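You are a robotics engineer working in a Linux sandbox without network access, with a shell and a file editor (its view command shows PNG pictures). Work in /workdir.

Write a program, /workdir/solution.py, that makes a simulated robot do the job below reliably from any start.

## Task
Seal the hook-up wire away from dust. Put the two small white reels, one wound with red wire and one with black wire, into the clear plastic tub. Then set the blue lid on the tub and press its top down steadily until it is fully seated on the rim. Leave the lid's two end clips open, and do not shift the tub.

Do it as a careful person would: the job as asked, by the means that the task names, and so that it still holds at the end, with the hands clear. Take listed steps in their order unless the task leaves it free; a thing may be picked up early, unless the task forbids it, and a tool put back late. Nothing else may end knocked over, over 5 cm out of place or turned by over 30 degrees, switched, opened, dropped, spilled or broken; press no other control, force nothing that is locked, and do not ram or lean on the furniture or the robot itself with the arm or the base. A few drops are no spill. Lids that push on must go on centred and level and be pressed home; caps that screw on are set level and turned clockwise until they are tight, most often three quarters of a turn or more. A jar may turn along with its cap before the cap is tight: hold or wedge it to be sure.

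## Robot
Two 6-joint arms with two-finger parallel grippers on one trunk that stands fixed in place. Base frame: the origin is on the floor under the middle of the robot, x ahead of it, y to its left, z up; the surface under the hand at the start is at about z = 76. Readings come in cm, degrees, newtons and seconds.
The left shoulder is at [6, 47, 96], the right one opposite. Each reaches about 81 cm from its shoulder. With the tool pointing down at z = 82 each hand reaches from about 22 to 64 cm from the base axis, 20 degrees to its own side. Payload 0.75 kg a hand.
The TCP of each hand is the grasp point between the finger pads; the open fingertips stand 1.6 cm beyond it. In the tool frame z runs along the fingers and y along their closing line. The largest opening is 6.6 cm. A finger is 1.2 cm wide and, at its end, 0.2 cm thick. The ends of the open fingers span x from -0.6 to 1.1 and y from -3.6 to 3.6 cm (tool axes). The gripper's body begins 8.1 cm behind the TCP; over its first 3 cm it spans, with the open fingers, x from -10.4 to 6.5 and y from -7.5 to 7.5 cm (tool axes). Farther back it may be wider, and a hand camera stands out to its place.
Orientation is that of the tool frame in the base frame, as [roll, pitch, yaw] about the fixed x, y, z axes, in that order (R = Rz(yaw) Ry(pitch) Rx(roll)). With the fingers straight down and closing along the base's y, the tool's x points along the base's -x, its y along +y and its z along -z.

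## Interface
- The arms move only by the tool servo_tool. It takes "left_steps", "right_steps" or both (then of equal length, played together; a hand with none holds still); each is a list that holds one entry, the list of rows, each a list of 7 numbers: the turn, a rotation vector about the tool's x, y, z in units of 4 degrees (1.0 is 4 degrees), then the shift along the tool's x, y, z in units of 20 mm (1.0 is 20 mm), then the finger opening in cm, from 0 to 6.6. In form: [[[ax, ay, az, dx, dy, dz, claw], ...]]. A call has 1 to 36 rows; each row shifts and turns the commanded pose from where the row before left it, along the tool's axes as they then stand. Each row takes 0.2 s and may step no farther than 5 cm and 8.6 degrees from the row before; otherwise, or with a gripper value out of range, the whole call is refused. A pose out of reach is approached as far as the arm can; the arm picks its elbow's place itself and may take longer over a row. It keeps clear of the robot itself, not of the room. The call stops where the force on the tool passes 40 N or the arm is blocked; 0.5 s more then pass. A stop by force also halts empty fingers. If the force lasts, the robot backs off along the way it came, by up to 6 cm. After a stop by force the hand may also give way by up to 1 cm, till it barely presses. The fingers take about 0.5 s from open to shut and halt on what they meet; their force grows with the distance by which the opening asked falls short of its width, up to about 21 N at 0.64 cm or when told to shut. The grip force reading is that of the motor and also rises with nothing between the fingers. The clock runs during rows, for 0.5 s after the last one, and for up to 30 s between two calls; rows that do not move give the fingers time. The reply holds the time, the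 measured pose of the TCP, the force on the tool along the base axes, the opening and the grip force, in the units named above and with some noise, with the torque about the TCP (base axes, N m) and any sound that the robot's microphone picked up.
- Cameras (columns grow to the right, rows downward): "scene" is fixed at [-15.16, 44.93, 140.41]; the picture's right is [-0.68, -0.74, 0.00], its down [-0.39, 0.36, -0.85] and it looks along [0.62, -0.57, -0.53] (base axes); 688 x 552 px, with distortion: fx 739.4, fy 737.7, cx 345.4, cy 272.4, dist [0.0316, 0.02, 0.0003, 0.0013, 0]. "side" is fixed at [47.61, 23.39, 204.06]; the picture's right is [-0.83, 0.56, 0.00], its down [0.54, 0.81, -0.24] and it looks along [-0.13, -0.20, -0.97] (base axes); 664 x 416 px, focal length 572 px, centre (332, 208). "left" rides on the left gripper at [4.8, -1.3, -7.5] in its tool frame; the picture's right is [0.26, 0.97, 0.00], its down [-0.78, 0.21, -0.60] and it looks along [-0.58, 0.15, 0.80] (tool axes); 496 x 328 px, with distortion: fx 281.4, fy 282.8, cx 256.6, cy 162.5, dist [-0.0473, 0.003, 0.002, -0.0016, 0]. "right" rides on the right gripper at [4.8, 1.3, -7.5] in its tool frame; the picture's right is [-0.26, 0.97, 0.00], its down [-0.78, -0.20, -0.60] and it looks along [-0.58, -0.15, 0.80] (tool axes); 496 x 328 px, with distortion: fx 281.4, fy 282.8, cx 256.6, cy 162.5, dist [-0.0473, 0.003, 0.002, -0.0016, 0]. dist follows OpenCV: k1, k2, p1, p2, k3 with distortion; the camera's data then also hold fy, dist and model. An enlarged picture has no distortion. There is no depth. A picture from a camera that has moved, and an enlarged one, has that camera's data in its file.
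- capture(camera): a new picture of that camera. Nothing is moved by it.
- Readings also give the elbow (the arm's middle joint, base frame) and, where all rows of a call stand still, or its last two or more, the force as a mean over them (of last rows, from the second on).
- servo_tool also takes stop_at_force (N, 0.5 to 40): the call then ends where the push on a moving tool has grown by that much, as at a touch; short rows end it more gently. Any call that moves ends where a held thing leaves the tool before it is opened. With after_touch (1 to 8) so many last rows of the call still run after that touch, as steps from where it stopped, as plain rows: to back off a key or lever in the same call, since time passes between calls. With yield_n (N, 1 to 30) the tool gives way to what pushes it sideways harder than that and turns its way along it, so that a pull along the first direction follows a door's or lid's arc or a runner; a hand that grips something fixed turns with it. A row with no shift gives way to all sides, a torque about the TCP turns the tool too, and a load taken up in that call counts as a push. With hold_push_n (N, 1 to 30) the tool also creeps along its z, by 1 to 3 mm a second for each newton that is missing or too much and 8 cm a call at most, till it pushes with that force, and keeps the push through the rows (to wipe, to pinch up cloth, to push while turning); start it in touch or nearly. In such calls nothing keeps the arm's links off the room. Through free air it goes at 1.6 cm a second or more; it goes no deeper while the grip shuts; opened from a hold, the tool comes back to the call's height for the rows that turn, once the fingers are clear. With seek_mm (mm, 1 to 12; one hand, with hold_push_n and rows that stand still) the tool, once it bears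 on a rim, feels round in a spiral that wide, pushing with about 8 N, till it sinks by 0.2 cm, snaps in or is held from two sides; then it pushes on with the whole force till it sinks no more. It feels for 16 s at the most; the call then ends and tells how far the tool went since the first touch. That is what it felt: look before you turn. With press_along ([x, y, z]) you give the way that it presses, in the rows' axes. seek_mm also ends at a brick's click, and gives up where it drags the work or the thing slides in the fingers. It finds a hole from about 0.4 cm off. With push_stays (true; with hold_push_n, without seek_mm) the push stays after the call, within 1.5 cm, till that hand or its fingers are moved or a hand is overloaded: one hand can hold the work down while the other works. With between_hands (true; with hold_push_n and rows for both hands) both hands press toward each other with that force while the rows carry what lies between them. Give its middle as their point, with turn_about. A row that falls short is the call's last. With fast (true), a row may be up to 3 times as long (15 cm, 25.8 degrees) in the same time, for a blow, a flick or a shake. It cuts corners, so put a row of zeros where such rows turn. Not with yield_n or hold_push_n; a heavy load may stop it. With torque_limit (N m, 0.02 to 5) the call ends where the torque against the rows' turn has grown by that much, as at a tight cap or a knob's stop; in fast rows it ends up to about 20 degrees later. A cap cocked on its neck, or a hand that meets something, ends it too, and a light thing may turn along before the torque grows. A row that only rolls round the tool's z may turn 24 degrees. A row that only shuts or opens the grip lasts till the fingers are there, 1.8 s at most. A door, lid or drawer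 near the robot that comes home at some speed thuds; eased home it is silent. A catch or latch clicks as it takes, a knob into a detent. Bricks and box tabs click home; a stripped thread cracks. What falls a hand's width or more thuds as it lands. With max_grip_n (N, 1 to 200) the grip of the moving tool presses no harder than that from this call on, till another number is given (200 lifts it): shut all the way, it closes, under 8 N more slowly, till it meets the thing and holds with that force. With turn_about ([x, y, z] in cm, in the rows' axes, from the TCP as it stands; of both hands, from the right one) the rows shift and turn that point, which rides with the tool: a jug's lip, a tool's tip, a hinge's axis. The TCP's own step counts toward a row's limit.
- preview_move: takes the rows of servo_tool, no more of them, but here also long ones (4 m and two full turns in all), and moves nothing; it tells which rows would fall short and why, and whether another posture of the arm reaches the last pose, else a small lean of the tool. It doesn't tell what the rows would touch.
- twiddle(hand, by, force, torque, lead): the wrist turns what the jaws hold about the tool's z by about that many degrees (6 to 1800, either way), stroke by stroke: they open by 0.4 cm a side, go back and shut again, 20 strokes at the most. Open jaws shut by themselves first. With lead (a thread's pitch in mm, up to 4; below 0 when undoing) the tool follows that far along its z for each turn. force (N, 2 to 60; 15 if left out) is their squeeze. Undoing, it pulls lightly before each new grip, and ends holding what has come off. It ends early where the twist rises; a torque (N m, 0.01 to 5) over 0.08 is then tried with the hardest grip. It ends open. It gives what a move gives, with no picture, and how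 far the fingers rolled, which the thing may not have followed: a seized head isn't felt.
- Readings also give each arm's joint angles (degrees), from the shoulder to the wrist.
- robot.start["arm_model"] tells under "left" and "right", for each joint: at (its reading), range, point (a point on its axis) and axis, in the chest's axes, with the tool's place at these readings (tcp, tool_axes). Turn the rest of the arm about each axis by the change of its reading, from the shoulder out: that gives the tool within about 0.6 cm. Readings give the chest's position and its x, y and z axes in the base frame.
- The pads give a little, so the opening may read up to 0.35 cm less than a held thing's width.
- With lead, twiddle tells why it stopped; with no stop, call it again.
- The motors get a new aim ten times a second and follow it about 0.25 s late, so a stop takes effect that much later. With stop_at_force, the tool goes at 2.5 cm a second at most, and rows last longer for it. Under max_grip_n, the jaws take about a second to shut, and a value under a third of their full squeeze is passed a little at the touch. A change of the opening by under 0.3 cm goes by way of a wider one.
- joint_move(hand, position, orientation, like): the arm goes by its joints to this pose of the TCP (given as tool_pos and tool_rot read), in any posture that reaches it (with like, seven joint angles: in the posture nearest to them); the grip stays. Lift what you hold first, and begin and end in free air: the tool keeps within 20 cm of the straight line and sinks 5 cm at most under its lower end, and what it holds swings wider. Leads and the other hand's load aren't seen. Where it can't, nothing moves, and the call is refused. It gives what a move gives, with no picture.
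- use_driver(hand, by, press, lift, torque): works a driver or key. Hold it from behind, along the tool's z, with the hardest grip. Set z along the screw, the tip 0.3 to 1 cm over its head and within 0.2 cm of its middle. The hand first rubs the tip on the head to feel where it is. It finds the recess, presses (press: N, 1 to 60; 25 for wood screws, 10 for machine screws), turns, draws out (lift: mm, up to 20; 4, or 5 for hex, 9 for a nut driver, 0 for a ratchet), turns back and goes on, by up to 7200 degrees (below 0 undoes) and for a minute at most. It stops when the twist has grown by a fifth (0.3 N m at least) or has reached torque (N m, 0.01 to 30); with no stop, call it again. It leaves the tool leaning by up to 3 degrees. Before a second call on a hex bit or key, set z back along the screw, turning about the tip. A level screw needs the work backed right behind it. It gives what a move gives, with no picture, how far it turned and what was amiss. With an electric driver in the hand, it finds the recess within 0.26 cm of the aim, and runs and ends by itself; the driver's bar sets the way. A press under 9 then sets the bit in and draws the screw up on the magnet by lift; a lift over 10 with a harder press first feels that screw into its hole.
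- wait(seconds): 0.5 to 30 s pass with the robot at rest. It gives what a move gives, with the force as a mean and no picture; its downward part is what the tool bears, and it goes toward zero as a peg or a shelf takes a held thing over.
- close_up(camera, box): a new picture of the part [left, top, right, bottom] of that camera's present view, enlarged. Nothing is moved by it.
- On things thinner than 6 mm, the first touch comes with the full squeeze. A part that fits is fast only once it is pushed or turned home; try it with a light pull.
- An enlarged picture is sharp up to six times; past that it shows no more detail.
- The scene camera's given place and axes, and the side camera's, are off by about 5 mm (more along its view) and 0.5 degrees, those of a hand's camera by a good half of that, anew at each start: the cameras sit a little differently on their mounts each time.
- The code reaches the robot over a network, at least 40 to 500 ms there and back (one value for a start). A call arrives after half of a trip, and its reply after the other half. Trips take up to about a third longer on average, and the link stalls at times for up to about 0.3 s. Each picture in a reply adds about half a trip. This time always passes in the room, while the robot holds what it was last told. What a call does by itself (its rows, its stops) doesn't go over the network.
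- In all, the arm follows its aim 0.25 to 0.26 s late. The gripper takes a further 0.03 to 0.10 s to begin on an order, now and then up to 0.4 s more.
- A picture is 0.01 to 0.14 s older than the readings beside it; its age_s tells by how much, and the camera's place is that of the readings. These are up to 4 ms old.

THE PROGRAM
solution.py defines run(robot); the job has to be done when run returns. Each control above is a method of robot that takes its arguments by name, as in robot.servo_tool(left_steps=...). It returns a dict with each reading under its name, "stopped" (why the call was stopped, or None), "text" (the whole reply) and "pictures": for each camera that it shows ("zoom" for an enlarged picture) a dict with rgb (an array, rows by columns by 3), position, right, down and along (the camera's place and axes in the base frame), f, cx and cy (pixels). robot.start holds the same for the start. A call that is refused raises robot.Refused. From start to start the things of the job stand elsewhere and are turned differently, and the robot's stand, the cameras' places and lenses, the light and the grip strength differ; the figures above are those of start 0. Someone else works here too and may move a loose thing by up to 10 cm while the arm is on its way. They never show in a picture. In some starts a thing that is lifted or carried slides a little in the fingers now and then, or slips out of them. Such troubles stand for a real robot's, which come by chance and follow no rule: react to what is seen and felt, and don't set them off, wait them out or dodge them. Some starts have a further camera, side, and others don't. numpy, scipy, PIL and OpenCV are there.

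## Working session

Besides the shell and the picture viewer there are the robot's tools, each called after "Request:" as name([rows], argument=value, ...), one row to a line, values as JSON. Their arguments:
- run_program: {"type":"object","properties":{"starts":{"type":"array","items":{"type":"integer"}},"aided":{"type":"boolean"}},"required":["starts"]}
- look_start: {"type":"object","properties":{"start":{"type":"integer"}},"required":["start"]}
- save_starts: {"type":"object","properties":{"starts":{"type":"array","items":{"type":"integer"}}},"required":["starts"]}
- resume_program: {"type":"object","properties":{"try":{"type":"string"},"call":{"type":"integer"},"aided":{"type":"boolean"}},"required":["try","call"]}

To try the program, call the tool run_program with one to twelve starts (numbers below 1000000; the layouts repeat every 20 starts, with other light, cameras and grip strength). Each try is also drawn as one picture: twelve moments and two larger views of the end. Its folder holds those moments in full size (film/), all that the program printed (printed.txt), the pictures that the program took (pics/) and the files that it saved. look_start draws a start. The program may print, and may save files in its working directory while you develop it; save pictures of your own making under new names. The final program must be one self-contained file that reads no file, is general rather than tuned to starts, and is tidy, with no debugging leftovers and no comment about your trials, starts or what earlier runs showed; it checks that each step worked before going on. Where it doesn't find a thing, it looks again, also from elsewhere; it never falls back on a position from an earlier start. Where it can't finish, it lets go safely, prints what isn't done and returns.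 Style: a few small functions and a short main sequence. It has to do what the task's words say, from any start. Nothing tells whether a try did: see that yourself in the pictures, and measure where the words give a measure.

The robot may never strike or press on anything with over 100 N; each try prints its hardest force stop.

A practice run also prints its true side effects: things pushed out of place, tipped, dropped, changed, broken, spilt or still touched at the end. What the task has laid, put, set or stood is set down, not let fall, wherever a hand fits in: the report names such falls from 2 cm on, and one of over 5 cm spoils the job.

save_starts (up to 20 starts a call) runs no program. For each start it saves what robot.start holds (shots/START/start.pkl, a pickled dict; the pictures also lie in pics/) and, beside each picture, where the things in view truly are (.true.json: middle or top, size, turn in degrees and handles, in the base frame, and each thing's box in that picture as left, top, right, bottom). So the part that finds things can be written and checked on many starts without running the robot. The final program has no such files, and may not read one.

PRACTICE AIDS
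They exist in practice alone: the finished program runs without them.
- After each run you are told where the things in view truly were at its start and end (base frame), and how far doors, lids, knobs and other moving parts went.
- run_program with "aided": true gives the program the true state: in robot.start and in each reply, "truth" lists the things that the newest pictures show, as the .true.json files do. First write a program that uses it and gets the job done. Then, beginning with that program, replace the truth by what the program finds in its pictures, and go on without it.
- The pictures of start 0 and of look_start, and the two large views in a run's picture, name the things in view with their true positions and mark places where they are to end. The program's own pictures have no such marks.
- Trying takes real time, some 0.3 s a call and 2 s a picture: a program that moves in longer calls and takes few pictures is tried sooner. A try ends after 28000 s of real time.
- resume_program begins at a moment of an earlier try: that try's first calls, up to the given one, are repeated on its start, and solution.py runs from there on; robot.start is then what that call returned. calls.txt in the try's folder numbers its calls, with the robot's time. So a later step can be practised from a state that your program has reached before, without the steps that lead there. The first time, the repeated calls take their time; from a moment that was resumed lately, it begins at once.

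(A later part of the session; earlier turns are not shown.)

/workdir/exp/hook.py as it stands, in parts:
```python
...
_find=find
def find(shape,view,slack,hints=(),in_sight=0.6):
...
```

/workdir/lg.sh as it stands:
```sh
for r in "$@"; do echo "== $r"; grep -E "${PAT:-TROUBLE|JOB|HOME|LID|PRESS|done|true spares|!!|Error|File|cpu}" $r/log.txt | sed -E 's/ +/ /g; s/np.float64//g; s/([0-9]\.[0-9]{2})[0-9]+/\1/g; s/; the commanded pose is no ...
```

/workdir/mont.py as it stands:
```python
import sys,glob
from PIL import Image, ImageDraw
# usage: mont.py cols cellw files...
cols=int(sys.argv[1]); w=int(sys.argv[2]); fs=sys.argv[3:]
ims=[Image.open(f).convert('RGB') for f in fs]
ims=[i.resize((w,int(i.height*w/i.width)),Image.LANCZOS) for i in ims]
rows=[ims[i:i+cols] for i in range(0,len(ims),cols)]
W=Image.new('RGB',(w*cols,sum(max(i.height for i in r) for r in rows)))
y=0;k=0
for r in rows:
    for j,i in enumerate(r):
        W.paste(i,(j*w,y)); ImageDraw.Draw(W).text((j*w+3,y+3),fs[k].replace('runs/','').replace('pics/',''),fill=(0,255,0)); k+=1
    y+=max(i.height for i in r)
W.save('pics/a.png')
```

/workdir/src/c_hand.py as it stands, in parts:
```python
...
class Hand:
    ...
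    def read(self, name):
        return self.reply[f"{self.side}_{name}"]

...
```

```bash
cd /workdir; sh lg.sh runs/012_*
```

```text
== runs/012_start0
[0 0] true spares tub [ 46.2 3.7 79. -75. 0. ]
[7 9] JOB right [ 44.81 -16.38 77.17 0. 0. -0.01] 0.62 dict_values([(1.05), (0.62)])
 File "solution.py", line 718, in run
 File "solution.py", line 642, in run
 File "solution.py", line 570, in stow_reel
 File "solution.py", line 522, in see_stowed
 File "solution.py", line 517, in inspect
 File "solution.py", line 698, in _al
 File "solution.py", line 393, in align
 File "solution.py", line 265, in track
TypeError: find() takes from 3 to 5 positional arguments but 6 were given
[9 18] cpu 3.03
== runs/012_start2
[0 0] true spares tub [ 46.5 7.6 79. -179. 0. ]
[7 9] JOB right [ 46.54 -17.12 77.17 0. 0. -0.02] -1.44 dict_values([(1.07), (-1.44)])
 File "solution.py", line 718, in run
 File "solution.py", line 642, in run
 File "solution.py", line 566, in stow_reel
 File "solution.py", line 517, in inspect
 File "solution.py", line 698, in _al
 File "solution.py", line 393, in align
 File "solution.py", line 265, in track
TypeError: find() takes from 3 to 5 positional arguments but 6 were given
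[9 17] cpu 1.99
== runs/012_start8
[0 0] true spares tub [ 61.3 59.5 79. 134. 0. ]
[5 4] JOB left [67.07 44.89 77.17 0. 0. -0.01] 0.83 dict_values([(1.09), (-100.16)])
 File "solution.py", line 718, in run
 File "solution.py", line 642, in run
 File "solution.py", line 570, in stow_reel
 File "solution.py", line 522, in see_stowed
 File "solution.py", line 517, in inspect
 File "solution.py", line 698, in _al
 File "solution.py", line 393, in align
 File "solution.py", line 265, in track
TypeError: find() takes from 3 to 5 positional arguments but 6 were given
[7 12] cpu 3.43
```

```bash
cd /workdir && ls && cat mk.sh && cat lg.sh && cat exp/hook.py && cat src/a_geom.py
```

```text
build.py
exp
lg.sh
mk.sh
mont.py
old
pics
runs
shots
solution.py
src
start0
summ.py
python3 build.py src/a_geom.py src/b_vis.py src/c_hand.py src/d_task.py "$@"
for r in "$@"; do echo "== $r"; grep -E "${PAT:-TROUBLE|JOB|HOME|LID|PRESS|done|true spares|!!|Error|File|cpu}" $r/log.txt | sed -E 's/ +/ /g; s/np.float64//g; s/([0-9]\.[0-9]{2})[0-9]+/\1/g; s/; the commanded pose is now the measured one//; s/\(the readings are from after the stop\)//' | cut -c1-150; done

# ======== debug hooks
import builtins, time as _time, traceback, pickle
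np.set_printoptions(precision=2, suppress=True, linewidth=200)
_log=open('log.txt','w'); _S={'n':0,'t':0,'truth':{}}
def print(*a):
    builtins.print(f"[{_S['n']} {_S['t']:.0f}]",*a,file=_log,flush=True)
class _R:
    def __init__(s,r): s.r=r; s.start=r.start; s.Refused=r.Refused; s.note(r.start)
    def note(s,r):
        _S['t']=r.get('time',_S['t'])
        for t in r.get('truth') or []:
            n=t['name']
            if n in ('tub lid','spares tub','red wire reel','black wire reel'):
                v=np.array([*t['centre'],t['yaw'],t['tilt']]); o=_S['truth'].get(n)
                if o is None or norm((v-o)[:3])>(.15 if n=='spares tub' else 1.5): print('   true',n,v); _S['truth'][n]=v
    def __getattr__(s,k):
        def f(**a):
            r=getattr(s.r,k)(**a); _S['n']+=1; s.note(r)
            if k=='servo_tool':
                x=[l for l in r['text'].split('\n') if not l.startswith(('left','right','chest','time','stops so'))]
                if x: print('!!',x,r.get(next(iter(a))[:-6]+'_wrist_force'))
            return r
        return f
_views=[]
_find=find
def find(shape,view,slack,hints=(),in_sight=0.6):
    global fit
    real=fit; rec=[]
    def spy(*a,**k): r=real(*a,**k); rec.append(r); return r
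    fit=spy
    try: out=_find(shape,view,slack,hints,in_sight)
    finally: fit=real
    print('find',shape.name,' '.join(f'{s:.2f}' for T,s in rec),*[twist(T) for T in out],*(['d',gap(hints[0],out[0])[:3]] if len(hints) and out else []))
    _views.append(dict(n=_S['n'],shape=shape.name,pose=view.pose.copy(),slack=slack,hints=hints,in_sight=in_sight,rec=rec,mask=np.packbits(np.isnan(view.rgb[...,0])))); pickle.dump(_views,open('views.pkl','wb'))
    return out
_align=Hand.align
def _al(s,*a,**k):
    e=s.error; r=_align(s,*a,**k); print('align',s.side,s.error,'change',s.error-e); return r
Hand.align=_al
_go=Hand.go
def _g(s,target,within=0.7,*a,**k):
    n=_S['n']; _S['target']=target; _go(s,target,within,*a,**k); _S['target']=None; w=gap(s.pose(),target)
    if max(norm(w[:3]),norm(w[3:])/5)>within+.1: print('go short',_S['n']-n,within,w,twist(target))
Hand.go=_g
_grip=Hand.grip
def _gr(s,o):
    b=s.opening; _grip(s,o)
    if b!=o: print('grip',s.side,o,s.read('opening'),twist(s.pose()))
Hand.grip=_gr
_send=Hand.send; _L=[]
def _sd(s,*a,**k):
    try: _send(s,*a,**k)
    finally: _L.append((_S['n'],s.side,s.jacobian(),s.aim,s.reading(),s.pose(),s.read('wrist_force'),s.read('opening'),_S.get('target')))
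Hand.send=_sd
_run=run
def run(robot):
    t=_time.process_time()
    try: _run(_R(robot))
    except Exception: print(traceback.format_exc()); builtins.print('CRASH')
    pickle.dump(_L,open('moves.pkl','wb')); print('cpu',_time.process_time()-t)
"""Put the two wire reels into the clear tub, set the blue lid on it and press it home.

Lengths are in cm and angles in degrees. A pose is a 4 x 4 matrix in the base frame.
Things are found by fitting their outlines to pictures: roughly with the fixed cameras,
then exactly with the camera of the hand that works on them.
"""
from collections import namedtuple
from itertools import product

import cv2
import numpy as np
from numpy.linalg import inv, norm, solve
from scipy.ndimage import gaussian_filter1d
from scipy.spatial.transform import Rotation

TABLE = 76.0
# Half sizes. A thing's origin is its middle and its x runs along its length.
TUB = np.array([7.7, 4.2, 3.0])
LID = np.array([8.4, 4.6, 0.125])
CLIP = np.array([1.0, 2.2, 0.08])
REEL = np.array([1.875, 1.875, 1.175])
OPEN, AROUND_REEL, OFF_REEL, SHUT = 6.6, 5.6, 4.5, 0.0  # finger openings


class Trouble(Exception):
    """A step did not go as planned."""


# ---------------------------------------------------------------- geometry

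def pose(at=(0, 0, 0), turn=(0, 0, 0)):
    T = np.eye(4)
    T[:3, :3] = Rotation.from_rotvec(turn, degrees=True).as_matrix()
    T[:3, 3] = at
    return T


def up(height):
    return pose((0, 0, height))


def yawed(angle):
    return pose(turn=(0, 0, angle))


def apply(T, points):
    return np.asarray(points, float) @ T[:3, :3].T + T[:3, 3]


def turn_of(T):
    return Rotation.from_matrix(T[:3, :3]).as_rotvec(degrees=True)


def twist(T):
    return np.r_[T[:3, 3], turn_of(T)]


def gap(start, end):
    """Shift and turn, along the base axes, that lead from one pose to another."""
    return np.r_[end[:3, 3] - start[:3, 3], turn_of(end @ inv(start))]


def moved(T, by):
    return pose(T[:3, 3] + by[:3], by[3:]) @ pose(turn=turn_of(T))


def apart(a, b):
    return norm(a[:2, 3] - b[:2, 3])


def tilt(T):
    return np.degrees(np.arccos(np.clip(T[2, 2], -1, 1)))


def bearing(v):
    return np.degrees(np.arctan2(v[1], v[0]))


def corners(half):
    return np.array(list(product((-1, 1), repeat=3))) * half
```

```bash
cd /workdir && cat src/b_vis.py
```

```text
from a_geom import *
# ---------------------------------------------------------------- shapes
# A mark is four points: one on an edge, one just along it and one on each face beside it.

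def marks_at(points, *directions):
    return np.stack([points] + [points + 0.02 * np.asarray(d) for d in directions], axis=1)


def line_marks(a, b, face, other_face, spacing=0.5):
    return marks_at(np.linspace(a, b, int(norm(b - a) / spacing) + 2)[1:-1], b - a, face, other_face)


def box_marks(half):
    marks = []
    for k, a, b in product(range(3), (1, -1), (1, -1)):
        u, v, w = np.roll(np.diag(half), k, axis=0)
        marks.append(line_marks(a * u + b * v - w, a * u + b * v + w, -a * u, -b * v))
    return np.concatenate(marks)


def tub_marks():
    marks = box_marks(TUB)
    return marks[(abs(marks[:, 0, 1]) > 2.9) | (marks[:, 0, 2] < 0)]  # ledges blur the rim's ends


def lid_marks():
    plate = box_marks(LID)
    clip = apply(pose((9.5, 0, 0.13), (0, -10, 0)), box_marks(CLIP))
    clip = clip[clip[:, 0, 0] > LID[0] + 0.4]
    return np.concatenate([plate[abs(plate[:, 0, 1]) > CLIP[1] + 0.3], clip, apply(yawed(180), clip)])


def reel_marks():
    out = np.array([yawed(a)[:3, 0] for a in range(0, 360, 12)])
    along, top = np.cross(out, (0, 0, 1)), (0, 0, REEL[2])
    hole = marks_at(0.47 * out + top, along, out, out)
    return np.concatenate([marks_at(REEL[0] * out + top, along, -out, -out), hole[::2]])


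def finger_corners(height, opening=OPEN):
    """The corners of a finger at a height over its tip: inner back and front, then outer back and front."""
    inner, outer = np.array([(0.47, -0.02, 0), (0.47, 0.22, 0)]) + height * np.array([(0.34, 0.08, 1), (0.21, 0.42, 1)])
    return np.array([inner * (-1, 1, 1), inner, outer * (-1, 1, 1), outer]) + (0, opening / 2, 0)


def finger_marks():
    tip, above = finger_corners(0), finger_corners(2)
    edges, inside = [(tip[0], tip[1]), (tip[1], above[1]), (tip[2], above[2])], above.mean(axis=0)
    finger = np.concatenate([line_marks(a, b, inside - a, inside - a, 0.18) for a, b in edges])
    return np.concatenate([finger, finger * (1, -1, 1)])


def warmth(rgb):
    return (rgb[..., 0] - rgb[..., 2]) / (rgb[..., 0] + rgb[..., 2] + 20)


def greyness(rgb):
    """The clear tub greys what is behind it; against blue or black that cannot be told."""
    grey = -abs(warmth(rgb)) - 0.15 * np.log(rgb[..., 0] + 20)
    return np.where((warmth(rgb) < -0.15) | (rgb.max(axis=2) < 50), np.nan, grey)


# A shape's look is an image that is higher on the shape than beside it, by about its contrast.
Shape = namedtuple("Shape", "name count marks look contrast reach heights yaws")
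TUBS = Shape("tub", 1, tub_marks(), greyness, 0.1, 1.5, [TUB[2]], range(0, 180, 10))
LIDS = Shape("lid", 1, lid_marks(), lambda rgb: np.clip(-warmth(rgb), -0.05, 0.3), 0.2, 2.0, [0.575, 6.13], range(0, 180, 10))
REELS = Shape("reel", 2, reel_marks(), lambda rgb: rgb.min(axis=2), 30, 0.6, [REEL[2]], [0])
FINGERS = Shape("fingers", 1, finger_marks(), lambda rgb: -np.minimum(rgb.max(axis=2), 150), 40, 0.7, [], [])
# How far a fit may stray from its guess: x, y, z and the turns about them.
STANDING = (3, 3, 0.2, 0.3, 0.3, 10)
LEVEL = (3, 3, 1, 0.3, 0.3, 0.3)
LOOSE = (3, 3, 2, 5, 5, 10)


# ---------------------------------------------------------------- seeing

class View:
    """An undistorted picture with its camera's pose. Pixels that tell nothing are NaN."""

    def __init__(self, picture):
        self.f, self.centre = picture["f"], np.array([picture["cx"], picture["cy"]])
        self.rgb = np.array(picture["rgb"], np.float32)
        if picture.get("dist") is not None:
            ideal, real = (np.array([[self.f, 0, self.centre[0]], [0, fy, self.centre[1]], [0, 0, 1]])
                           for fy in (self.f, picture["fy"]))
            source, _ = cv2.initUndistortRectifyMap(real, np.array(picture["dist"], float), None, ideal,
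                                                    self.rgb.shape[1::-1], cv2.CV_32FC2)
            self.rgb = sample(self.rgb, source)
        axes = np.column_stack([picture["right"], picture["down"], picture["along"]])
        self.pose = pose(picture["position"], turn_of(axes))

    def pixels(self, rays):
        scale = self.f / np.maximum(rays[..., 2], 0.5)
        return np.stack([rays[..., k] * scale + float(self.centre[k]) for k in (0, 1)], axis=-1)

    def project(self, points):
        return self.pixels(apply(inv(self.pose), points))

    def hide(self, points):
        cv2.fillConvexPoly(self.rgb, cv2.convexHull(self.project(points).astype(np.int32)), [np.nan] * 3)


def sample(image, pixels):
    return cv2.remap(image, pixels.astype(np.float32), None, cv2.INTER_LINEAR, borderValue=[np.nan] * 3)


def outline(view, marks):
    """Each mark's pixel, the outward normal there, and whether it lies on the silhouette."""
    at, ahead, *faces = np.moveaxis(view.project(marks), 1, 0)
    normal = (ahead - at)[:, ::-1] * (1, -1)
    side, other_side = (np.sign(np.sum(normal * (at - face), axis=1)) for face in faces)
    return at, normal * (side / (norm(normal, axis=1) + 1e-9))[:, None], side == other_side


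def find_edges(image, at, out, reach):
    """The nearest clear drop of the image along each normal, its size, and whether the mark is in sight."""
    steps = np.arange(-reach - 3, reach + 3.1, 0.25)
    across = at[:, None] + steps[:, None] * out[:, None]
    strip = np.mean([sample(image, across + k * out[:, None, ::-1] * (1, -1)) for k in range(-2, 3)], axis=0)
    drop = -14 * gaussian_filter1d(strip, 4, order=1, truncate=3)
    peaks = np.where((drop >= np.roll(drop, 1, axis=1)) & (drop >= np.roll(drop, -1, axis=1)), drop, 0)
    nearness = np.clip(1 - (steps / (reach + 2)) ** 2, 0, 1)
    best = np.arange(len(at)), np.argmax(np.tanh(peaks / 2) * nearness, axis=1)
    return across[best], peaks[best], np.isfinite(drop[:, len(steps) // 2])


def fit(shape, view, guess, slack, in_sight=0.6):
    """The pose near the guess that fits the picture, and the share of the outline that bears it out."""
    image, T, prior = shape.look(view.rgb) / shape.contrast, guess, np.diag(np.array(slack, float) ** -2)
    for span in shape.reach * np.array([1, 0.7, 0.5, 0.3, 0.2, 0.1, 0, 0]):
        reach = np.clip(span * view.f / norm(T[:3, 3] - view.pose[:3, 3]), 2.5, 60)
        at, out, silhouette = outline(view, apply(T, shape.marks))
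        edge, drop, seen = find_edges(image, at, out, reach)
        nudged = [apply(T @ pose(d[:3], d[3:]), shape.marks[:, 0]) for d in 0.01 * np.eye(7, 6)]
        *others, miss = np.sum((edge - view.project(nudged)) * out, axis=-1) / (0.3 * reach)
        J, step = (miss - others).T / 0.01, np.zeros(6)
        for _ in range(5):
            weighted = J.T * silhouette * np.clip(drop, 0, 1) / (1 + (miss - J @ step) ** 2)
            step = solve(weighted @ J + prior, weighted @ miss + prior @ twist(inv(T) @ guess))
        T = T @ pose(step[:3], step[3:])
    glare = sample(view.rgb, (at + 3 * out)[None])[0].min(axis=1) > 215
    seen &= silhouette & ~glare
    return T, np.sum(seen & (drop > 0.35) & (abs(miss) < 2)) / max(seen.sum(), in_sight * silhouette.sum())


def scan(shape, view):
    """The likeliest rough poses of a level shape on or over the table."""
    cells = np.mgrid[15:90, -100:100, :1].reshape(3, -1).T
    cells = np.concatenate([cells + (0, 0, TABLE + height) for height in shape.heights])
    cells = cells[np.all(abs(view.project(cells) - view.centre) < view.centre, axis=1)]
    if not len(cells):
        return []
    image, guesses = cv2.GaussianBlur(shape.look(view.rgb), (3, 3), 0) / shape.contrast, []
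    rays = apply(inv(view.pose), cells).astype(np.float32)
    for yaw in shape.yaws:
        turn = (inv(view.pose) @ yawed(yaw))[:3, :3]
        at, *others = np.moveaxis(shape.marks[::1 + len(shape.marks) // 60] @ turn.T, 1, 0).astype(np.float32)
        along, *faces = others - at
        side, other_side = (rays @ n.T + np.sum(at * n, axis=1) > 0 for n in np.cross(along, faces))
        inward = 0.6 * sum(faces) / norm(sum(faces), axis=1, keepdims=True)
        inner, outer = (sample(image, view.pixels(rays[:, None] + (at + d))) for d in (inward, -inward))
        score = np.mean(np.nan_to_num(inner - outer).clip(-1, 2), axis=1, where=side == other_side)
        guesses += [(pose(cells[k], (0, 0, yaw)), score[k]) for k in np.argsort(-score)[:200 // len(shape.yaws)]]
    return distinct(guesses)[:4]


def distinct(finds):
    """The poses of (pose, score) pairs, best first, without those that repeat a better one."""
    kept = []
    for T, _ in sorted(finds, key=lambda find: -find[1]):
        if all(apart(T, other) > 3 for other in kept):
            kept.append(T)
    return kept


def find(shape, view, slack, hints=(), in_sight=0.5, sure=0.8):
    """Poses at which the picture shows a shape, the surest first."""
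    finds = [fit(shape, view, guess, slack, in_sight) for guess in [*hints, *scan(shape, view)]]
    return distinct([(T, support) for T, support in finds if support > sure])


def track(shape, view, last, slack, within, in_sight=0.5):
    """The pose of a thing that should be within so many cm of where it last was."""
    for T in find(shape, view, slack, [last], in_sight, 0.7)[:shape.count]:
        if apart(T, last) < within:
            return T if T[:, 0] @ last[:, 0] > 0 else T @ yawed(180)
    raise Trouble(f"the {shape.name} is not where it was")
```

```bash
cd /workdir && cat src/c_hand.py && cat src/d_task.py
```

```text
from b_vis import *
# ---------------------------------------------------------------- hands
# A hand's frame lies between its fingertips, with z up the fingers and x the way its camera looks.

TIPS = pose((0.42, 0, 1.55), (0, 180, 0))
REACH, WRIST = 58.5, 21.5
# For each joint: how far its aim leads it when it starts to turn either way, how much further
# the aim may run ahead of a joint that sticks, and its stiffness in N m / rad.
PLAY = np.array([[-0.1, -1.7, -0.15, -0.2, -0.35, -0.1], [0.1, 0.45, 0.35, 0.05, 0.05, 0.15]])
STRAIN = np.array([0.4, 1.0, 0.6, 0.5, 0.6, 0.5])
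STIFFNESS = np.array([43, 265, 227, 10, 37, 10])


def finger_bounds(height, opening):
    """Half width and half span of the pair of fingers at a height over their tips."""
    return 0.5 + 0.4 * height, opening / 2 + 0.2 + np.minimum(0.5 * height, 2.6)


class Hand:
    def __init__(self, robot, side):
        self.robot, self.side, self.reply = robot, side, robot.start
        self.model = robot.start["arm_model"][side]
        self.chest = np.array(robot.start["chest position"])
        self.shoulder = self.chest + self.model["point"][1]
        self.aim, self.opening, self.heard_snap = self.reading(), OPEN, False
        self.error = np.zeros(6)  # from where the motors say the hand is to where it is seen to be
        self.mount = None  # the camera's pose in the hand's frame
        self.taken_from = None  # where the hand gripped what it holds

    def read(self, name):
        return self.reply[f"{self.side}_{name}"]

    def reading(self):
        turn = Rotation.from_euler("xyz", self.read("tool_rot"), degrees=True).as_rotvec(degrees=True)
        return pose(self.read("tool_pos"), turn) @ TIPS

    def pose(self):
        return moved(self.reading(), self.error)

    def holds(self):
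        return self.opening == SHUT and self.read("opening") > 1

    def overreach(self, T):
        """The shift by which the wrist would lie beyond the arm's reach."""
        arm = apply(T, (0, 0, WRIST)) - self.shoulder
        return arm * max(0, 1 - REACH / norm(arm))

    def jacobian(self):
        T, columns, tips = pose(self.chest), [], self.reading()[:3, 3]
        for axis, point, zero, angle in zip(*map(self.model.get, ("axis", "point", "at")), self.read("joint angles")):
            if any(axis):
                way = T[:3, :3] @ axis
                columns.append([*np.radians(np.cross(way, tips - apply(T, point))), *way])
                T = T @ pose(point, np.multiply(axis, angle - zero)) @ inv(pose(point))
        return np.transpose(columns)

    def send(self, *aims, step=2.5):
        """Move the arm's aim in straight lines through some poses, by so many cm a row."""
        path = [twist(self.aim)]
        for end in map(twist, aims):
            way = end - path[-1]
            path += list(np.linspace(path[-1], end, int(max(norm(way[:3]), norm(way[3:]) / 3) / step) + 2)[1:])
        tools = [pose(p[:3], p[3:]) @ inv(TIPS) for p in path]
        steps = [twist(inv(a) @ b) for a, b in zip(tools, tools[1:])]
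        rows = [np.r_[s[3:] / 4, s[:3] / 2, self.opening].tolist() for s in steps]
        for k in range(0, len(rows), 36):
            self.reply = self.robot.servo_tool(**{f"{self.side}_steps": [rows[k:k + 36]]})
            self.heard_snap |= "snap" in self.reply["text"]
            if self.reply["stopped"]:
                self.aim = self.reading()
                raise Trouble(self.reply["stopped"])
        self.aim = aims[-1]

    def go(self, target, within=0.7, step=2.5, tries=3):
        """Bring the hand to a pose, leading each joint by as much as its friction takes."""
        target = moved(target, -self.error)
        for k in range(tries):
            now, J = self.reading(), self.jacobian()
            way = gap(now, target)
            distance = max(norm(way[:3]), norm(way[3:]) / 5)
            if distance < within:
                return
            need, lag = solve(J, way), solve(J, gap(now, self.aim))
            least = np.where(need > 0.2, PLAY[1], PLAY[0] - STRAIN)
            most = np.where(need < -0.2, PLAY[0], PLAY[1] + STRAIN)
            lag -= 0.4 * (lag - np.clip(lag, *PLAY))
            lead = J @ np.clip(lag, least, most)
            self.send(moved(now, lead), moved(target, lead), step=min(step, 0.5 + distance / 3))
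        if norm(gap(self.reading(), target)[:3]) > within + 1:
            raise Trouble(f"the {self.side} hand did not get where it was sent")

    def hover(self, target, step=2.5):
        """Go to a pose in free air, or as near to it as the arm reaches."""
        self.go(pose(-self.overreach(moved(target, -self.error)) * (1, 1, 0)) @ target, step=step)

    def withdraw(self):
        """Back out along the fingers until the hand is well above the tub's rim."""
        T = self.pose()
        if T[2, 3] < TABLE + 9:
            self.hover(T @ up((TABLE + 11 - T[2, 3]) / T[2, 2]), step=1)

    def park(self):
        side = np.sign(self.shoulder[1])
        self.withdraw()
        self.hover(pose((28, 36 * side, TABLE + 26), (0, 0, -50 * side)))

    def grip(self, opening):
        self.opening = opening
        self.send(self.aim)

    def view(self):
        """A picture from the hand's camera, without the fingers. The first one tells how the camera sits."""
        view = View(self.robot.capture(camera=self.side)["pictures"][self.side])
        if self.mount is None:
            self.mount = inv(fit(FINGERS, view, self.reading(), [0.3] * 6)[0]) @ view.pose
        view.pose = self.pose() @ self.mount
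        finger = np.concatenate([finger_corners(height, self.read("opening")) for height in (0, 6)])
        for side in (1, -1):
            view.hide(apply(self.pose(), finger * (1, side, 1)))
        return view

    def align(self, view, tub, slack, within, in_sight):
        """Learn the hand's error from where its camera sees the tub."""
        seen = track(TUBS, view, tub, slack, within, in_sight)
        error = gap(self.reading(), tub @ inv(seen) @ self.pose())
        if norm(error[:3]) > 4 or norm(error[3:]) > 12:
            raise Trouble("the tub is not where it was")
        self.error, view.pose = error, tub @ inv(seen) @ view.pose

from c_hand import *
# ---------------------------------------------------------------- planning

CLIP_GRIP = pose((-9.63, 0, -0.26), (0, -15, 0))  # across an end clip, in the lid's frame
LEANS = [pose(turn=(x, y, 0)) for x in (0, 12, -12, 24, -24) for y in (0, -10, -20, -28) if np.hypot(x, y) < 32]
SEAT = up(TUB[2] + LID[2])  # the seated lid, in the tub's frame
TUB_EDGES = box_marks(TUB)[:, 0]
Plan = namedtuple("Plan", "merit pose")


def clearance(T, points, opening):
    """How far the nearest point lies outside the fingers and body of a hand at T."""
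    x, y, z = apply(inv(T), points).T
    width, span = finger_bounds(z, opening)
    fingers = np.max([abs(x) - width, abs(y) - span, -z], axis=0)
    body = np.max([abs(x - 2.35) - 8.45, abs(y) - 7.5, 9.65 - z], axis=0)
    return np.minimum(fingers, body).min()


def choose(hand, options, obstacles, opening, liking=lambda T: 0):
    """The best of some hand poses: in reach, clear of the obstacles, upright and facing away from the shoulder."""
    def merit(T):
        facing = abs((bearing(T[:, 0]) - bearing(T[:3, 3] - hand.shoulder) + 180) % 360 - 180)
        if facing > 115 or abs(bearing(T[:, 0])) > 165:
            return -np.inf
        short = norm(hand.overreach(T)) + norm(hand.overreach(T @ up(7)))
        return 1 - np.exp(-clearance(T, obstacles, opening)) - short - tilt(T) / 150 - facing / 1000 + liking(T)

    return max((Plan(merit(T), T) for T in options), key=lambda plan: plan.merit)


def plan_reel_grip(bench, hand, reel):
    options = [reel @ yawed(yaw) @ pose(turn=(0, lean, 0)) @ up(-0.3)
               for yaw in range(0, 360, 10) for lean in (0, 10, -10, -20, -30)]
    others = [apply(other, REELS.marks[:, 0]) for other in bench.loose if apart(other, reel) > 3]
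    obstacles = np.concatenate([bench.tub_edges(), apply(bench.lid, LIDS.marks[:, 0]), *others])
    return choose(hand, options, obstacles, AROUND_REEL)


def plan_reel_release(bench, hand):
    """A hand pose inside the tub; the first reel goes towards an end, to leave room for the second."""
    spots = [pose((x, y, 1.6 - TUB[2])) for x, y in product(np.arange(-4, 4.1, 0.5), (0, 0.7, -0.7, 1.3, -1.3))]
    spots = [spot for spot in spots if all(apart(spot, reel) > 4.4 for reel in bench.stowed)]
    options = [bench.tub @ spot @ side @ lean for spot, side, lean in product(spots, map(yawed, (90, -90)), LEANS)]
    inside = np.concatenate([TUB_EDGES * (0.98, 0.96, 1), *(apply(reel, REELS.marks[:, 0]) for reel in bench.stowed)])
    return choose(hand, options, apply(bench.tub, inside), OFF_REEL, lambda T: 0 if bench.stowed else apart(T, bench.tub) / 6)


def plan_clip_grip(bench, hand, lid, yaws=(0, 180)):
    return choose(hand, [lid @ yawed(yaw) @ CLIP_GRIP for yaw in yaws], bench.tub_edges(), OPEN)


def seat(bench, hand):
    """The lid's pose on the tub, turned the way round that suits the hand."""
    return plan_clip_grip(bench, hand, bench.tub @ SEAT).pose @ inv(CLIP_GRIP)


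# ---------------------------------------------------------------- the bench

class Bench:
    """What is known of the things: the tub, the lid, the loose reels and, in the tub's frame, the stowed ones."""

    def __init__(self, robot):
        self.robot, self.hands = robot, [Hand(robot, "left"), Hand(robot, "right")]
        self.tub, self.lid, self.loose, self.stowed = None, None, [], []

    def tub_edges(self):
        return apply(self.tub, TUB_EDGES * (1.08, 1, 1))  # with the ledges at its ends

    def park(self):
        for hand in self.hands:
            hand.park()

    def views(self):
        """Pictures from ever more places, each with the slack that its camera's pose calls for."""
        for camera in ("scene", "side"):
            if camera in self.robot.start["pictures"]:
                yield View(self.robot.capture(camera=camera)["pictures"][camera]), STANDING
        for hand in self.hands:
            yield hand.view(), LOOSE

    def search(self, shape, known=()):
        found = []
        for view, slack in self.views():
            found += find(shape, view, slack, in_sight=0.4) or (find(shape, view, LOOSE) if shape is LIDS else [])
            things = distinct([(T, 0) for T in [*found, *known]])
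            if len(things) >= shape.count:
                return things[:shape.count]
        raise Trouble(f"cannot find the {shape.name}")

    def find_tub(self):
        self.park()
        self.tub = standing(self.search(TUBS)[0], TUB)

    def survey(self):
        self.find_tub()
        self.lid = self.search(LIDS)[0]
        reels = [standing(T, REEL) for T in self.search(REELS, [self.tub @ T for T in self.stowed])]
        self.loose = [T for T in reels if not is_in(T, self.tub)]
        self.stowed = [inv(self.tub) @ T for T in reels if is_in(T, self.tub)]


def standing(T, half):
    return pose((*T[:2, 3], TABLE + half[2]), (0, 0, bearing(T[:, 0])))


def is_in(reel, tub):
    return np.all(abs((inv(tub) @ reel)[:2, 3]) < TUB[:2])


# ---------------------------------------------------------------- the steps

def inspect(bench, hand, height=7, yaws=(0, 180)):
    """Look at the tub from beside and above it, and align the hand with it."""
    if hand.opening != OPEN:
        hand.grip(OPEN)
    hand.hover(up(height) @ plan_clip_grip(bench, hand, bench.tub @ SEAT, yaws).pose)
    view = hand.view()
    hand.align(view, bench.tub, LOOSE, 6, 0.3)
    return view


def see_stowed(bench, hand):
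    seen = [inv(bench.tub) @ T for T in find(REELS, inspect(bench, hand), STANDING) if is_in(T, bench.tub)]
    bench.stowed = distinct([(T, 0) for T in seen + bench.stowed])


def pick_up(bench, hand, shape, thing, plan, slack, opening):
    """Close in on a thing, looking at it on the way, and lift it. Returns the hand's pose in its frame."""
    for _ in range(4):
        grip = inv(thing) @ plan(bench, hand, thing).pose
        hand.hover(thing @ grip @ pose((-2, 0, 11)))
        before, thing = thing, track(shape, hand.view(), thing, slack, 5)
        if apart(thing @ grip, before @ grip) < 1.2:
            break
    hand.opening = opening
    hand.hover(thing @ grip @ up(8))
    hand.go(thing @ grip @ up(3.5), 0.4, step=1)
    thing = track(shape, hand.view(), thing, slack, 1.5)
    for height in (1.8, 0.6, 0):
        hand.go(thing @ grip @ up(height), 0.2, tries=2)
    hand.taken_from = hand.pose()
    hand.grip(SHUT)
    hand.withdraw()
    if not hand.holds():
        raise Trouble(f"the {shape.name} is not in the hand")
    return grip


def put_down(hand, target, opening):
    hand.hover(target @ up(9), step=1.5)
    for height in (6, 3, 1.2, 0):
        hand.go(target @ up(height), 0.3, step=0.7, tries=2)
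    hand.grip(opening)
    hand.withdraw()


def stow_reel(bench):
    def ease(job):
        return min(plan_reel_grip(bench, *job).merit, releases[job[0]])

    releases = {hand: plan_reel_release(bench, hand).merit for hand in bench.hands}
    hand, reel = min((max(product(bench.hands, [reel]), key=ease) for reel in bench.loose), key=ease)
    print('JOB', hand.side, twist(reel), ease((hand, reel)), releases.values())
    if ease((hand, reel)) < max(releases.values()) - 0.5 and apart(reel, bench.lid) > 4:
        hand = max(bench.hands, key=lambda hand: plan_reel_grip(bench, hand, reel).merit)
        if releases[hand] < max(releases.values()) - 0.5:
            inspect(bench, hand)
            pick_up(bench, hand, REELS, reel, plan_reel_grip, LEVEL, AROUND_REEL)
            put_down(hand, plan_reel_grip(bench, hand, up(1.2) @ standing(bench.lid, REEL)).pose, AROUND_REEL)
            return
    see_stowed(bench, hand)
    release = plan_reel_release(bench, hand).pose
    grip = pick_up(bench, hand, REELS, reel, plan_reel_grip, LEVEL, AROUND_REEL)
    hand.hover(pose(bench.tub[:3, 3], turn_of(release)) @ pose((-5, 0, 10.5)), step=1.5)
    view = hand.view()
    grip = inv(track(REELS, view, hand.pose() @ inv(grip), LOOSE, 2)) @ hand.pose()
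    view.hide(apply(hand.pose() @ inv(grip), corners(REEL)))
    hand.align(view, bench.tub, LEVEL, 3, 0.25)
    reel = release @ inv(grip)
    lowest = reel[2, 3] - REEL[2] * reel[2, 2] - REEL[0] * norm(reel[:2, 2])
    put_down(hand, up(TABLE + 0.5 - lowest) @ release, OFF_REEL)
    bench.stowed.append(inv(bench.tub) @ standing(reel, REEL))
    see_stowed(bench, hand)


def lid_is_home(bench, hand):
    view = inspect(bench, hand, 3, (55, 125, -55, -125))
    bench.lid = track(LIDS, view, bench.lid, LOOSE, 5)
    off = apply(inv(bench.tub @ SEAT) @ bench.lid, corners(LID * (1, 1, 0)))
    print('HOME', (abs(off) - LID * (1, 1, 0))[::2].T.ravel())
    return np.all(abs(off) < LID + (0.35, 0.35, 0.2))


def set_lid(bench, hand):
    if apart(bench.lid, bench.tub) > 8:
        inspect(bench, hand, 3)
    pick_up(bench, hand, LIDS, bench.lid, plan_clip_grip, LOOSE, OPEN)
    home, grip = seat(bench, hand), CLIP_GRIP
    hand.hover(home @ up(6) @ grip, step=1.2)
    for height in (3, 1.6):
        hand.go(home @ up(height) @ grip, 0.3, step=0.7)
        view = hand.view()
        hand.align(view, bench.tub, LEVEL, 1.5, 0.15)
        grip = inv(track(LIDS, view, hand.pose() @ inv(grip), LOOSE, 3, 0.4)) @ hand.pose()
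    for shift, height, slant in ((-0.45, 1.5, 1), (-0.45, 0.55, 1), (0.05, 0.55, 1), (0.12, 0.15, 0)):
        hand.go(home @ pose((shift, shift, height), (2.5 * slant, 4 * slant, 0)) @ grip, 0.15, step=0.25, tries=2 if height > 1 else 1)
        print('LID', twist(inv(home) @ hand.pose() @ inv(grip)))
    hand.grip(OPEN)
    bench.lid = home
    hand.withdraw()


def press_lid(bench, hand):
    top = seat(bench, hand) @ up(0.6)
    top = pose(top[:3, 3], (0, 0, bearing(hand.pose()[:, 0])))
    start = choose(hand, [top @ lean for lean in LEANS], bench.tub_edges(), SHUT).pose
    hand.grip(SHUT)
    hand.hover(start @ up(4))
    hand.go(start @ up(1.2), 0.3, step=0.7)
    hand.go(start, 0.3, step=0.5, tries=1)
    J, rest = hand.jacobian(), hand.aim
    per_newton = -J @ np.degrees(np.degrees(J[2]) / 100 / STIFFNESS)
    for force in (6, 12, 18, 23, 28, 32):
        hand.send(moved(rest, force * per_newton), step=0.2)
        print('PRESS', force, hand.read('wrist_force'), twist(inv(top) @ hand.pose())[:3], hand.heard_snap)
        if hand.heard_snap and force > 20:
            break
    bench.robot.wait(seconds=3)
    hand.send(moved(rest, -22 * per_newton), step=0.4)
    hand.withdraw()


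def run(robot):
    bench = Bench(robot)
    for _ in range(10):
        try:
            for hand in bench.hands:
                if hand.holds():
                    hand.withdraw()
                    put_down(hand, up(0.3) @ hand.taken_from, AROUND_REEL)
            bench.survey()
            if bench.loose:
                stow_reel(bench)
                continue
            hand = max(bench.hands, key=lambda hand: sum(plan_clip_grip(bench, hand, T).merit for T in (bench.lid, bench.tub @ SEAT)))
            if apart(bench.lid, bench.tub) > 8 or not lid_is_home(bench, hand):
                if hand.heard_snap:
                    break
                set_lid(bench, hand)
                if not lid_is_home(bench, hand):
                    raise Trouble("the lid lies askew")
            press_lid(bench, hand)
            if lid_is_home(bench, hand) and hand.heard_snap:
                hand.park()
                print("done")
                return
        except Trouble as trouble:
            print("TROUBLE", trouble)
    print("not done")
```

```bash
cd /workdir && python3 - <<'E'
s=open('exp/hook.py').read()
s=s.replace("def find(shape,view,slack,hints=(),in_sight=0.6):","def find(shape,view,slack,hints=(),in_sight=0.5,sure=0.8):").replace("out=_find(shape,view,slack,hints,in_sight)","out=_find(shape,view,slack,hints,in_sight,sure)")
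open('exp/hook.py','w').write(s)
E
sh mk.sh exp/hook.py; cat exp/vw.py; cat build.py
```

```text
# usage: vw.py rundir call[:shape] ...   draws the recorded fits
from dbg import *
import d_task as M, glob, subprocess
def picfile(run,n):
    caps=[int(l.split()[0]) for l in open(run+'/calls.txt') if 'capture' in l or 'close_up' in l]
    return sorted(f for f in glob.glob(run+'/pics/*.png') if '/000_' not in f)[caps.index(n)]
def load(run,n,shape=None):
    V=[x for x in pickle.load(open(run+'/views.pkl','rb')) if x['n']==n and (shape is None or x['shape']==shape)]
    v=M.View(loadpic(picfile(run,n)))
    if V:
        v.pose=V[0]['pose']; v.raw=v.rgb.copy(); m=np.unpackbits(V[0]['mask'])[:v.rgb[...,0].size].reshape(v.rgb.shape[:2]).astype(bool); v.rgb[m]=np.nan
    return v,V
SH={'tub':M.TUBS,'lid':M.LIDS,'reel':M.REELS}
if __name__=='__main__':
    fs=[]
    for a in sys.argv[1:]:
        if a.startswith('runs'): run=a; continue
        n,_,sh=a.partition(':'); v,V=load(run,int(n),sh or None); fits=[]
        for x in V:
            C=v.pose@M.inv(x['pose'])
            fits.append((SH[x['shape']],C@max(x['rec'],key=lambda r:r[1])[0]))
            if len(x['hints']): fits.append((SH[x['shape']],C@x['hints'][0]))
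        if V: v.rgb=np.where(np.isnan(v.rgb),v.raw*.7+(0,30,0),v.rgb)
        f=f'pics/{run[5:]}_{n}.png'; draw(M,v,fits,zoom=2).save(f); fs.append(f)
    subprocess.run(['python3','mont.py',str(min(3,len(fs))),'660',*fs])
import re,sys
out=''
for f in sys.argv[1:]:
    out+=re.sub(r'^from [a-z]_\w+ import \*\n','',open(f).read(),flags=re.M)+'\n'
open('solution.py','w').write(out)
```

Request:
run_program(starts=[0], aided=true)

```text
start 0: the program ran to its end; ended at 386 s after 187 calls; force stops 0; side effects: none; picture: runs/013_start0/film.png
truly, at the start (base frame, cm): red wire reel middle [45.7, -16.0, 77.2], turned -177.0 degrees; spares tub middle [46.2, 3.7, 79.0], turned -75.0 degrees; black wire reel middle [47.9, 18.9, 77.2], turned -9.0 degrees; right lid clip middle [32.0, -4.5, 76.7], turned to 99.9 degrees (shut 0.0, open 100.0); tub lid middle [32.0, 5.0, 76.3], turned -90.0 degrees; left lid clip middle [32.0, 14.5, 76.7], turned to 99.9 degrees (shut 0.0, open 100.0); sponge middle [57.5, 2.5, 76.9]; transmitter bind button middle [62.4, 15.7, 80.2], slid to -0.0 (shut 0.0, open 0.2); steel parts dish middle [62.5, -34.0, 78.1], turned -90.0 degrees; red arming switch middle [63.6, 27.9, 81.4], turned to -22.0 degrees (shut -22.0, open 22.0); green power board middle [70.0, 0.0, 76.2], turned -84.0 degrees
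truly, at the end (base frame, cm): red wire reel middle [46.8, 1.4, 77.4], turned 143.0 degrees; spares tub middle [45.3, 3.7, 79.0], turned -76.0 degrees; black wire reel middle [43.3, 6.2, 77.4], turned 85.0 degrees; right lid clip middle [47.5, -5.5, 82.3], turned to 100.0 degrees (shut 0.0, open 100.0); tub lid middle [45.2, 3.7, 81.9], turned -76.0 degrees; left lid clip middle [42.9, 13.0, 82.3], turned to 100.0 degrees (shut 0.0, open 100.0); sponge middle [57.5, 2.5, 76.9]; transmitter bind button middle [62.4, 15.7, 80.2], slid to -0.0 (shut 0.0, open 0.2); fourth propeller nut middle [55.5, 42.8, 86.9], turned -90.0 degrees; green power board middle [70.0, 0.0, 76.2], turned -84.0 degrees; fourth motor middle [55.5, 42.8, 83.4], turned to 0.0 degrees (shut 0.0, open 360.0); yaw stick middle [68.1, 15.9, 82.3], turned to 0.0 degrees (shut -26.0, open 26.0); transmitter power switch middle [68.3, 20.9, 81.4], turned to -22.0 degrees (shut -22.0, open 22.0); radio transmitter middle [71.9, 20.4, 78.3], turned -98.0 degrees; steel parts dish middle [62.5, -34.0, 78.1], turned -90.0 degrees; soldering iron middle [78.8, -15.5, 80.4], turned -90.0 degrees
truly, parts that move: right lid clip turns from 0 (shut) to 100 (open) degrees: 99.9 at the start, 98 to 100 on the way, 100 at the end; left lid clip turns from 0 (shut) to 100 (open) degrees: 99.9 at the start, 99.9 to 100 on the way, 100 at the end; transmitter bind button slides from 0 (shut) to 2 (open) mm: -0 at the start, -0 to -0 on the way, -0 at the end; red arming switch turns from -22 (shut) to 22 (open) degrees: -22 at the start, -22 to -22 on the way, -22 at the end; yaw stick turns from -26 (shut) to 26 (open) degrees: 0 at the start, 0 to 0 on the way, 0 at the end; fourth motor turns from 0 (shut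) to 360 (open) degrees: 0 at the start, 0 to 0 on the way, 0 at the end; flux remover spray trigger turns from 0 (shut) to 20 (open) degrees: -0 at the start, -0 to -0 on the way, -0 at the end; throttle stick turns from -26 (shut) to 26 (open) degrees: -26 at the start, -26 to -26 on the way, -26 at the end
```

```bash
cd /workdir && sh lg.sh runs/013_start0
```

```text
== runs/013_start0
[0 0] true spares tub [ 46.2 3.7 79. -75. 0. ]
[7 9] JOB right [ 44.81 -16.38 77.17 0. 0. -0.01] 0.62 dict_values([(1.05), (0.62)])
[39 73] JOB left [46.74 18.75 77.17 0. 0. -0.01] -0.17 dict_values([(-0.17), (-0.80)])
[61 121] true spares tub [ 46. 4.1 79. -76. 0. ]
[94 189] LID [-0.4 -0.42 1.49 2.61 3.97 0.2 ]
[95 191] LID [-0.33 -0.62 0.77 2.23 4.08 -0.13]
[96 194] LID [0.15 0. 0.16 2.71 4.07 0.13]
[97 197] true spares tub [ 45.6 4. 79. -76. 0. ]
[97 197] LID [ 0.32 0.14 -0.07 0.16 0.13 0.06]
[101 204] TROUBLE the tub is not where it was
[108 219] TROUBLE the tub is not where it was
[116 236] TROUBLE the tub is not where it was
[123 252] TROUBLE the tub is not where it was
[131 268] HOME [ 0.01 -0.17 -0.02 0.16 0.72 -0.73 1.04 -1.04 1.4 1.14 1.74 1.47]
[145 296] true spares tub [ 45.5 3.8 79. -76. 0. ]
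[157 323] LID [-0.39 -0.49 1.15 2.71 4.29 0.14]
[158 324] LID [-0.39 -0.58 0.58 2.42 4.09 -0.13]
[159 326] LID [ 0.09 -0.25 0.38 2.12 3.79 -0.31]
[160 329] true spares tub [ 45.3 3.7 79. -76. 0. ]
[160 329] LID [ 0.23 0.12 -0.06 0.28 0.1 -0.04]
[161 330] !! ['heard: snap'] [21.9, 18.0, -3.9]
[164 335] TROUBLE the tub is not where it was
[171 351] TROUBLE the tub is not where it was
[179 368] TROUBLE the tub is not where it was
[187 385] HOME [-0.14 -0.24 0.14 0.24 0.76 -0.76 0.92 -0.93 1.39 1.13 1.6 1.35]
[187 385] not done
[187 385] cpu 53.82
```

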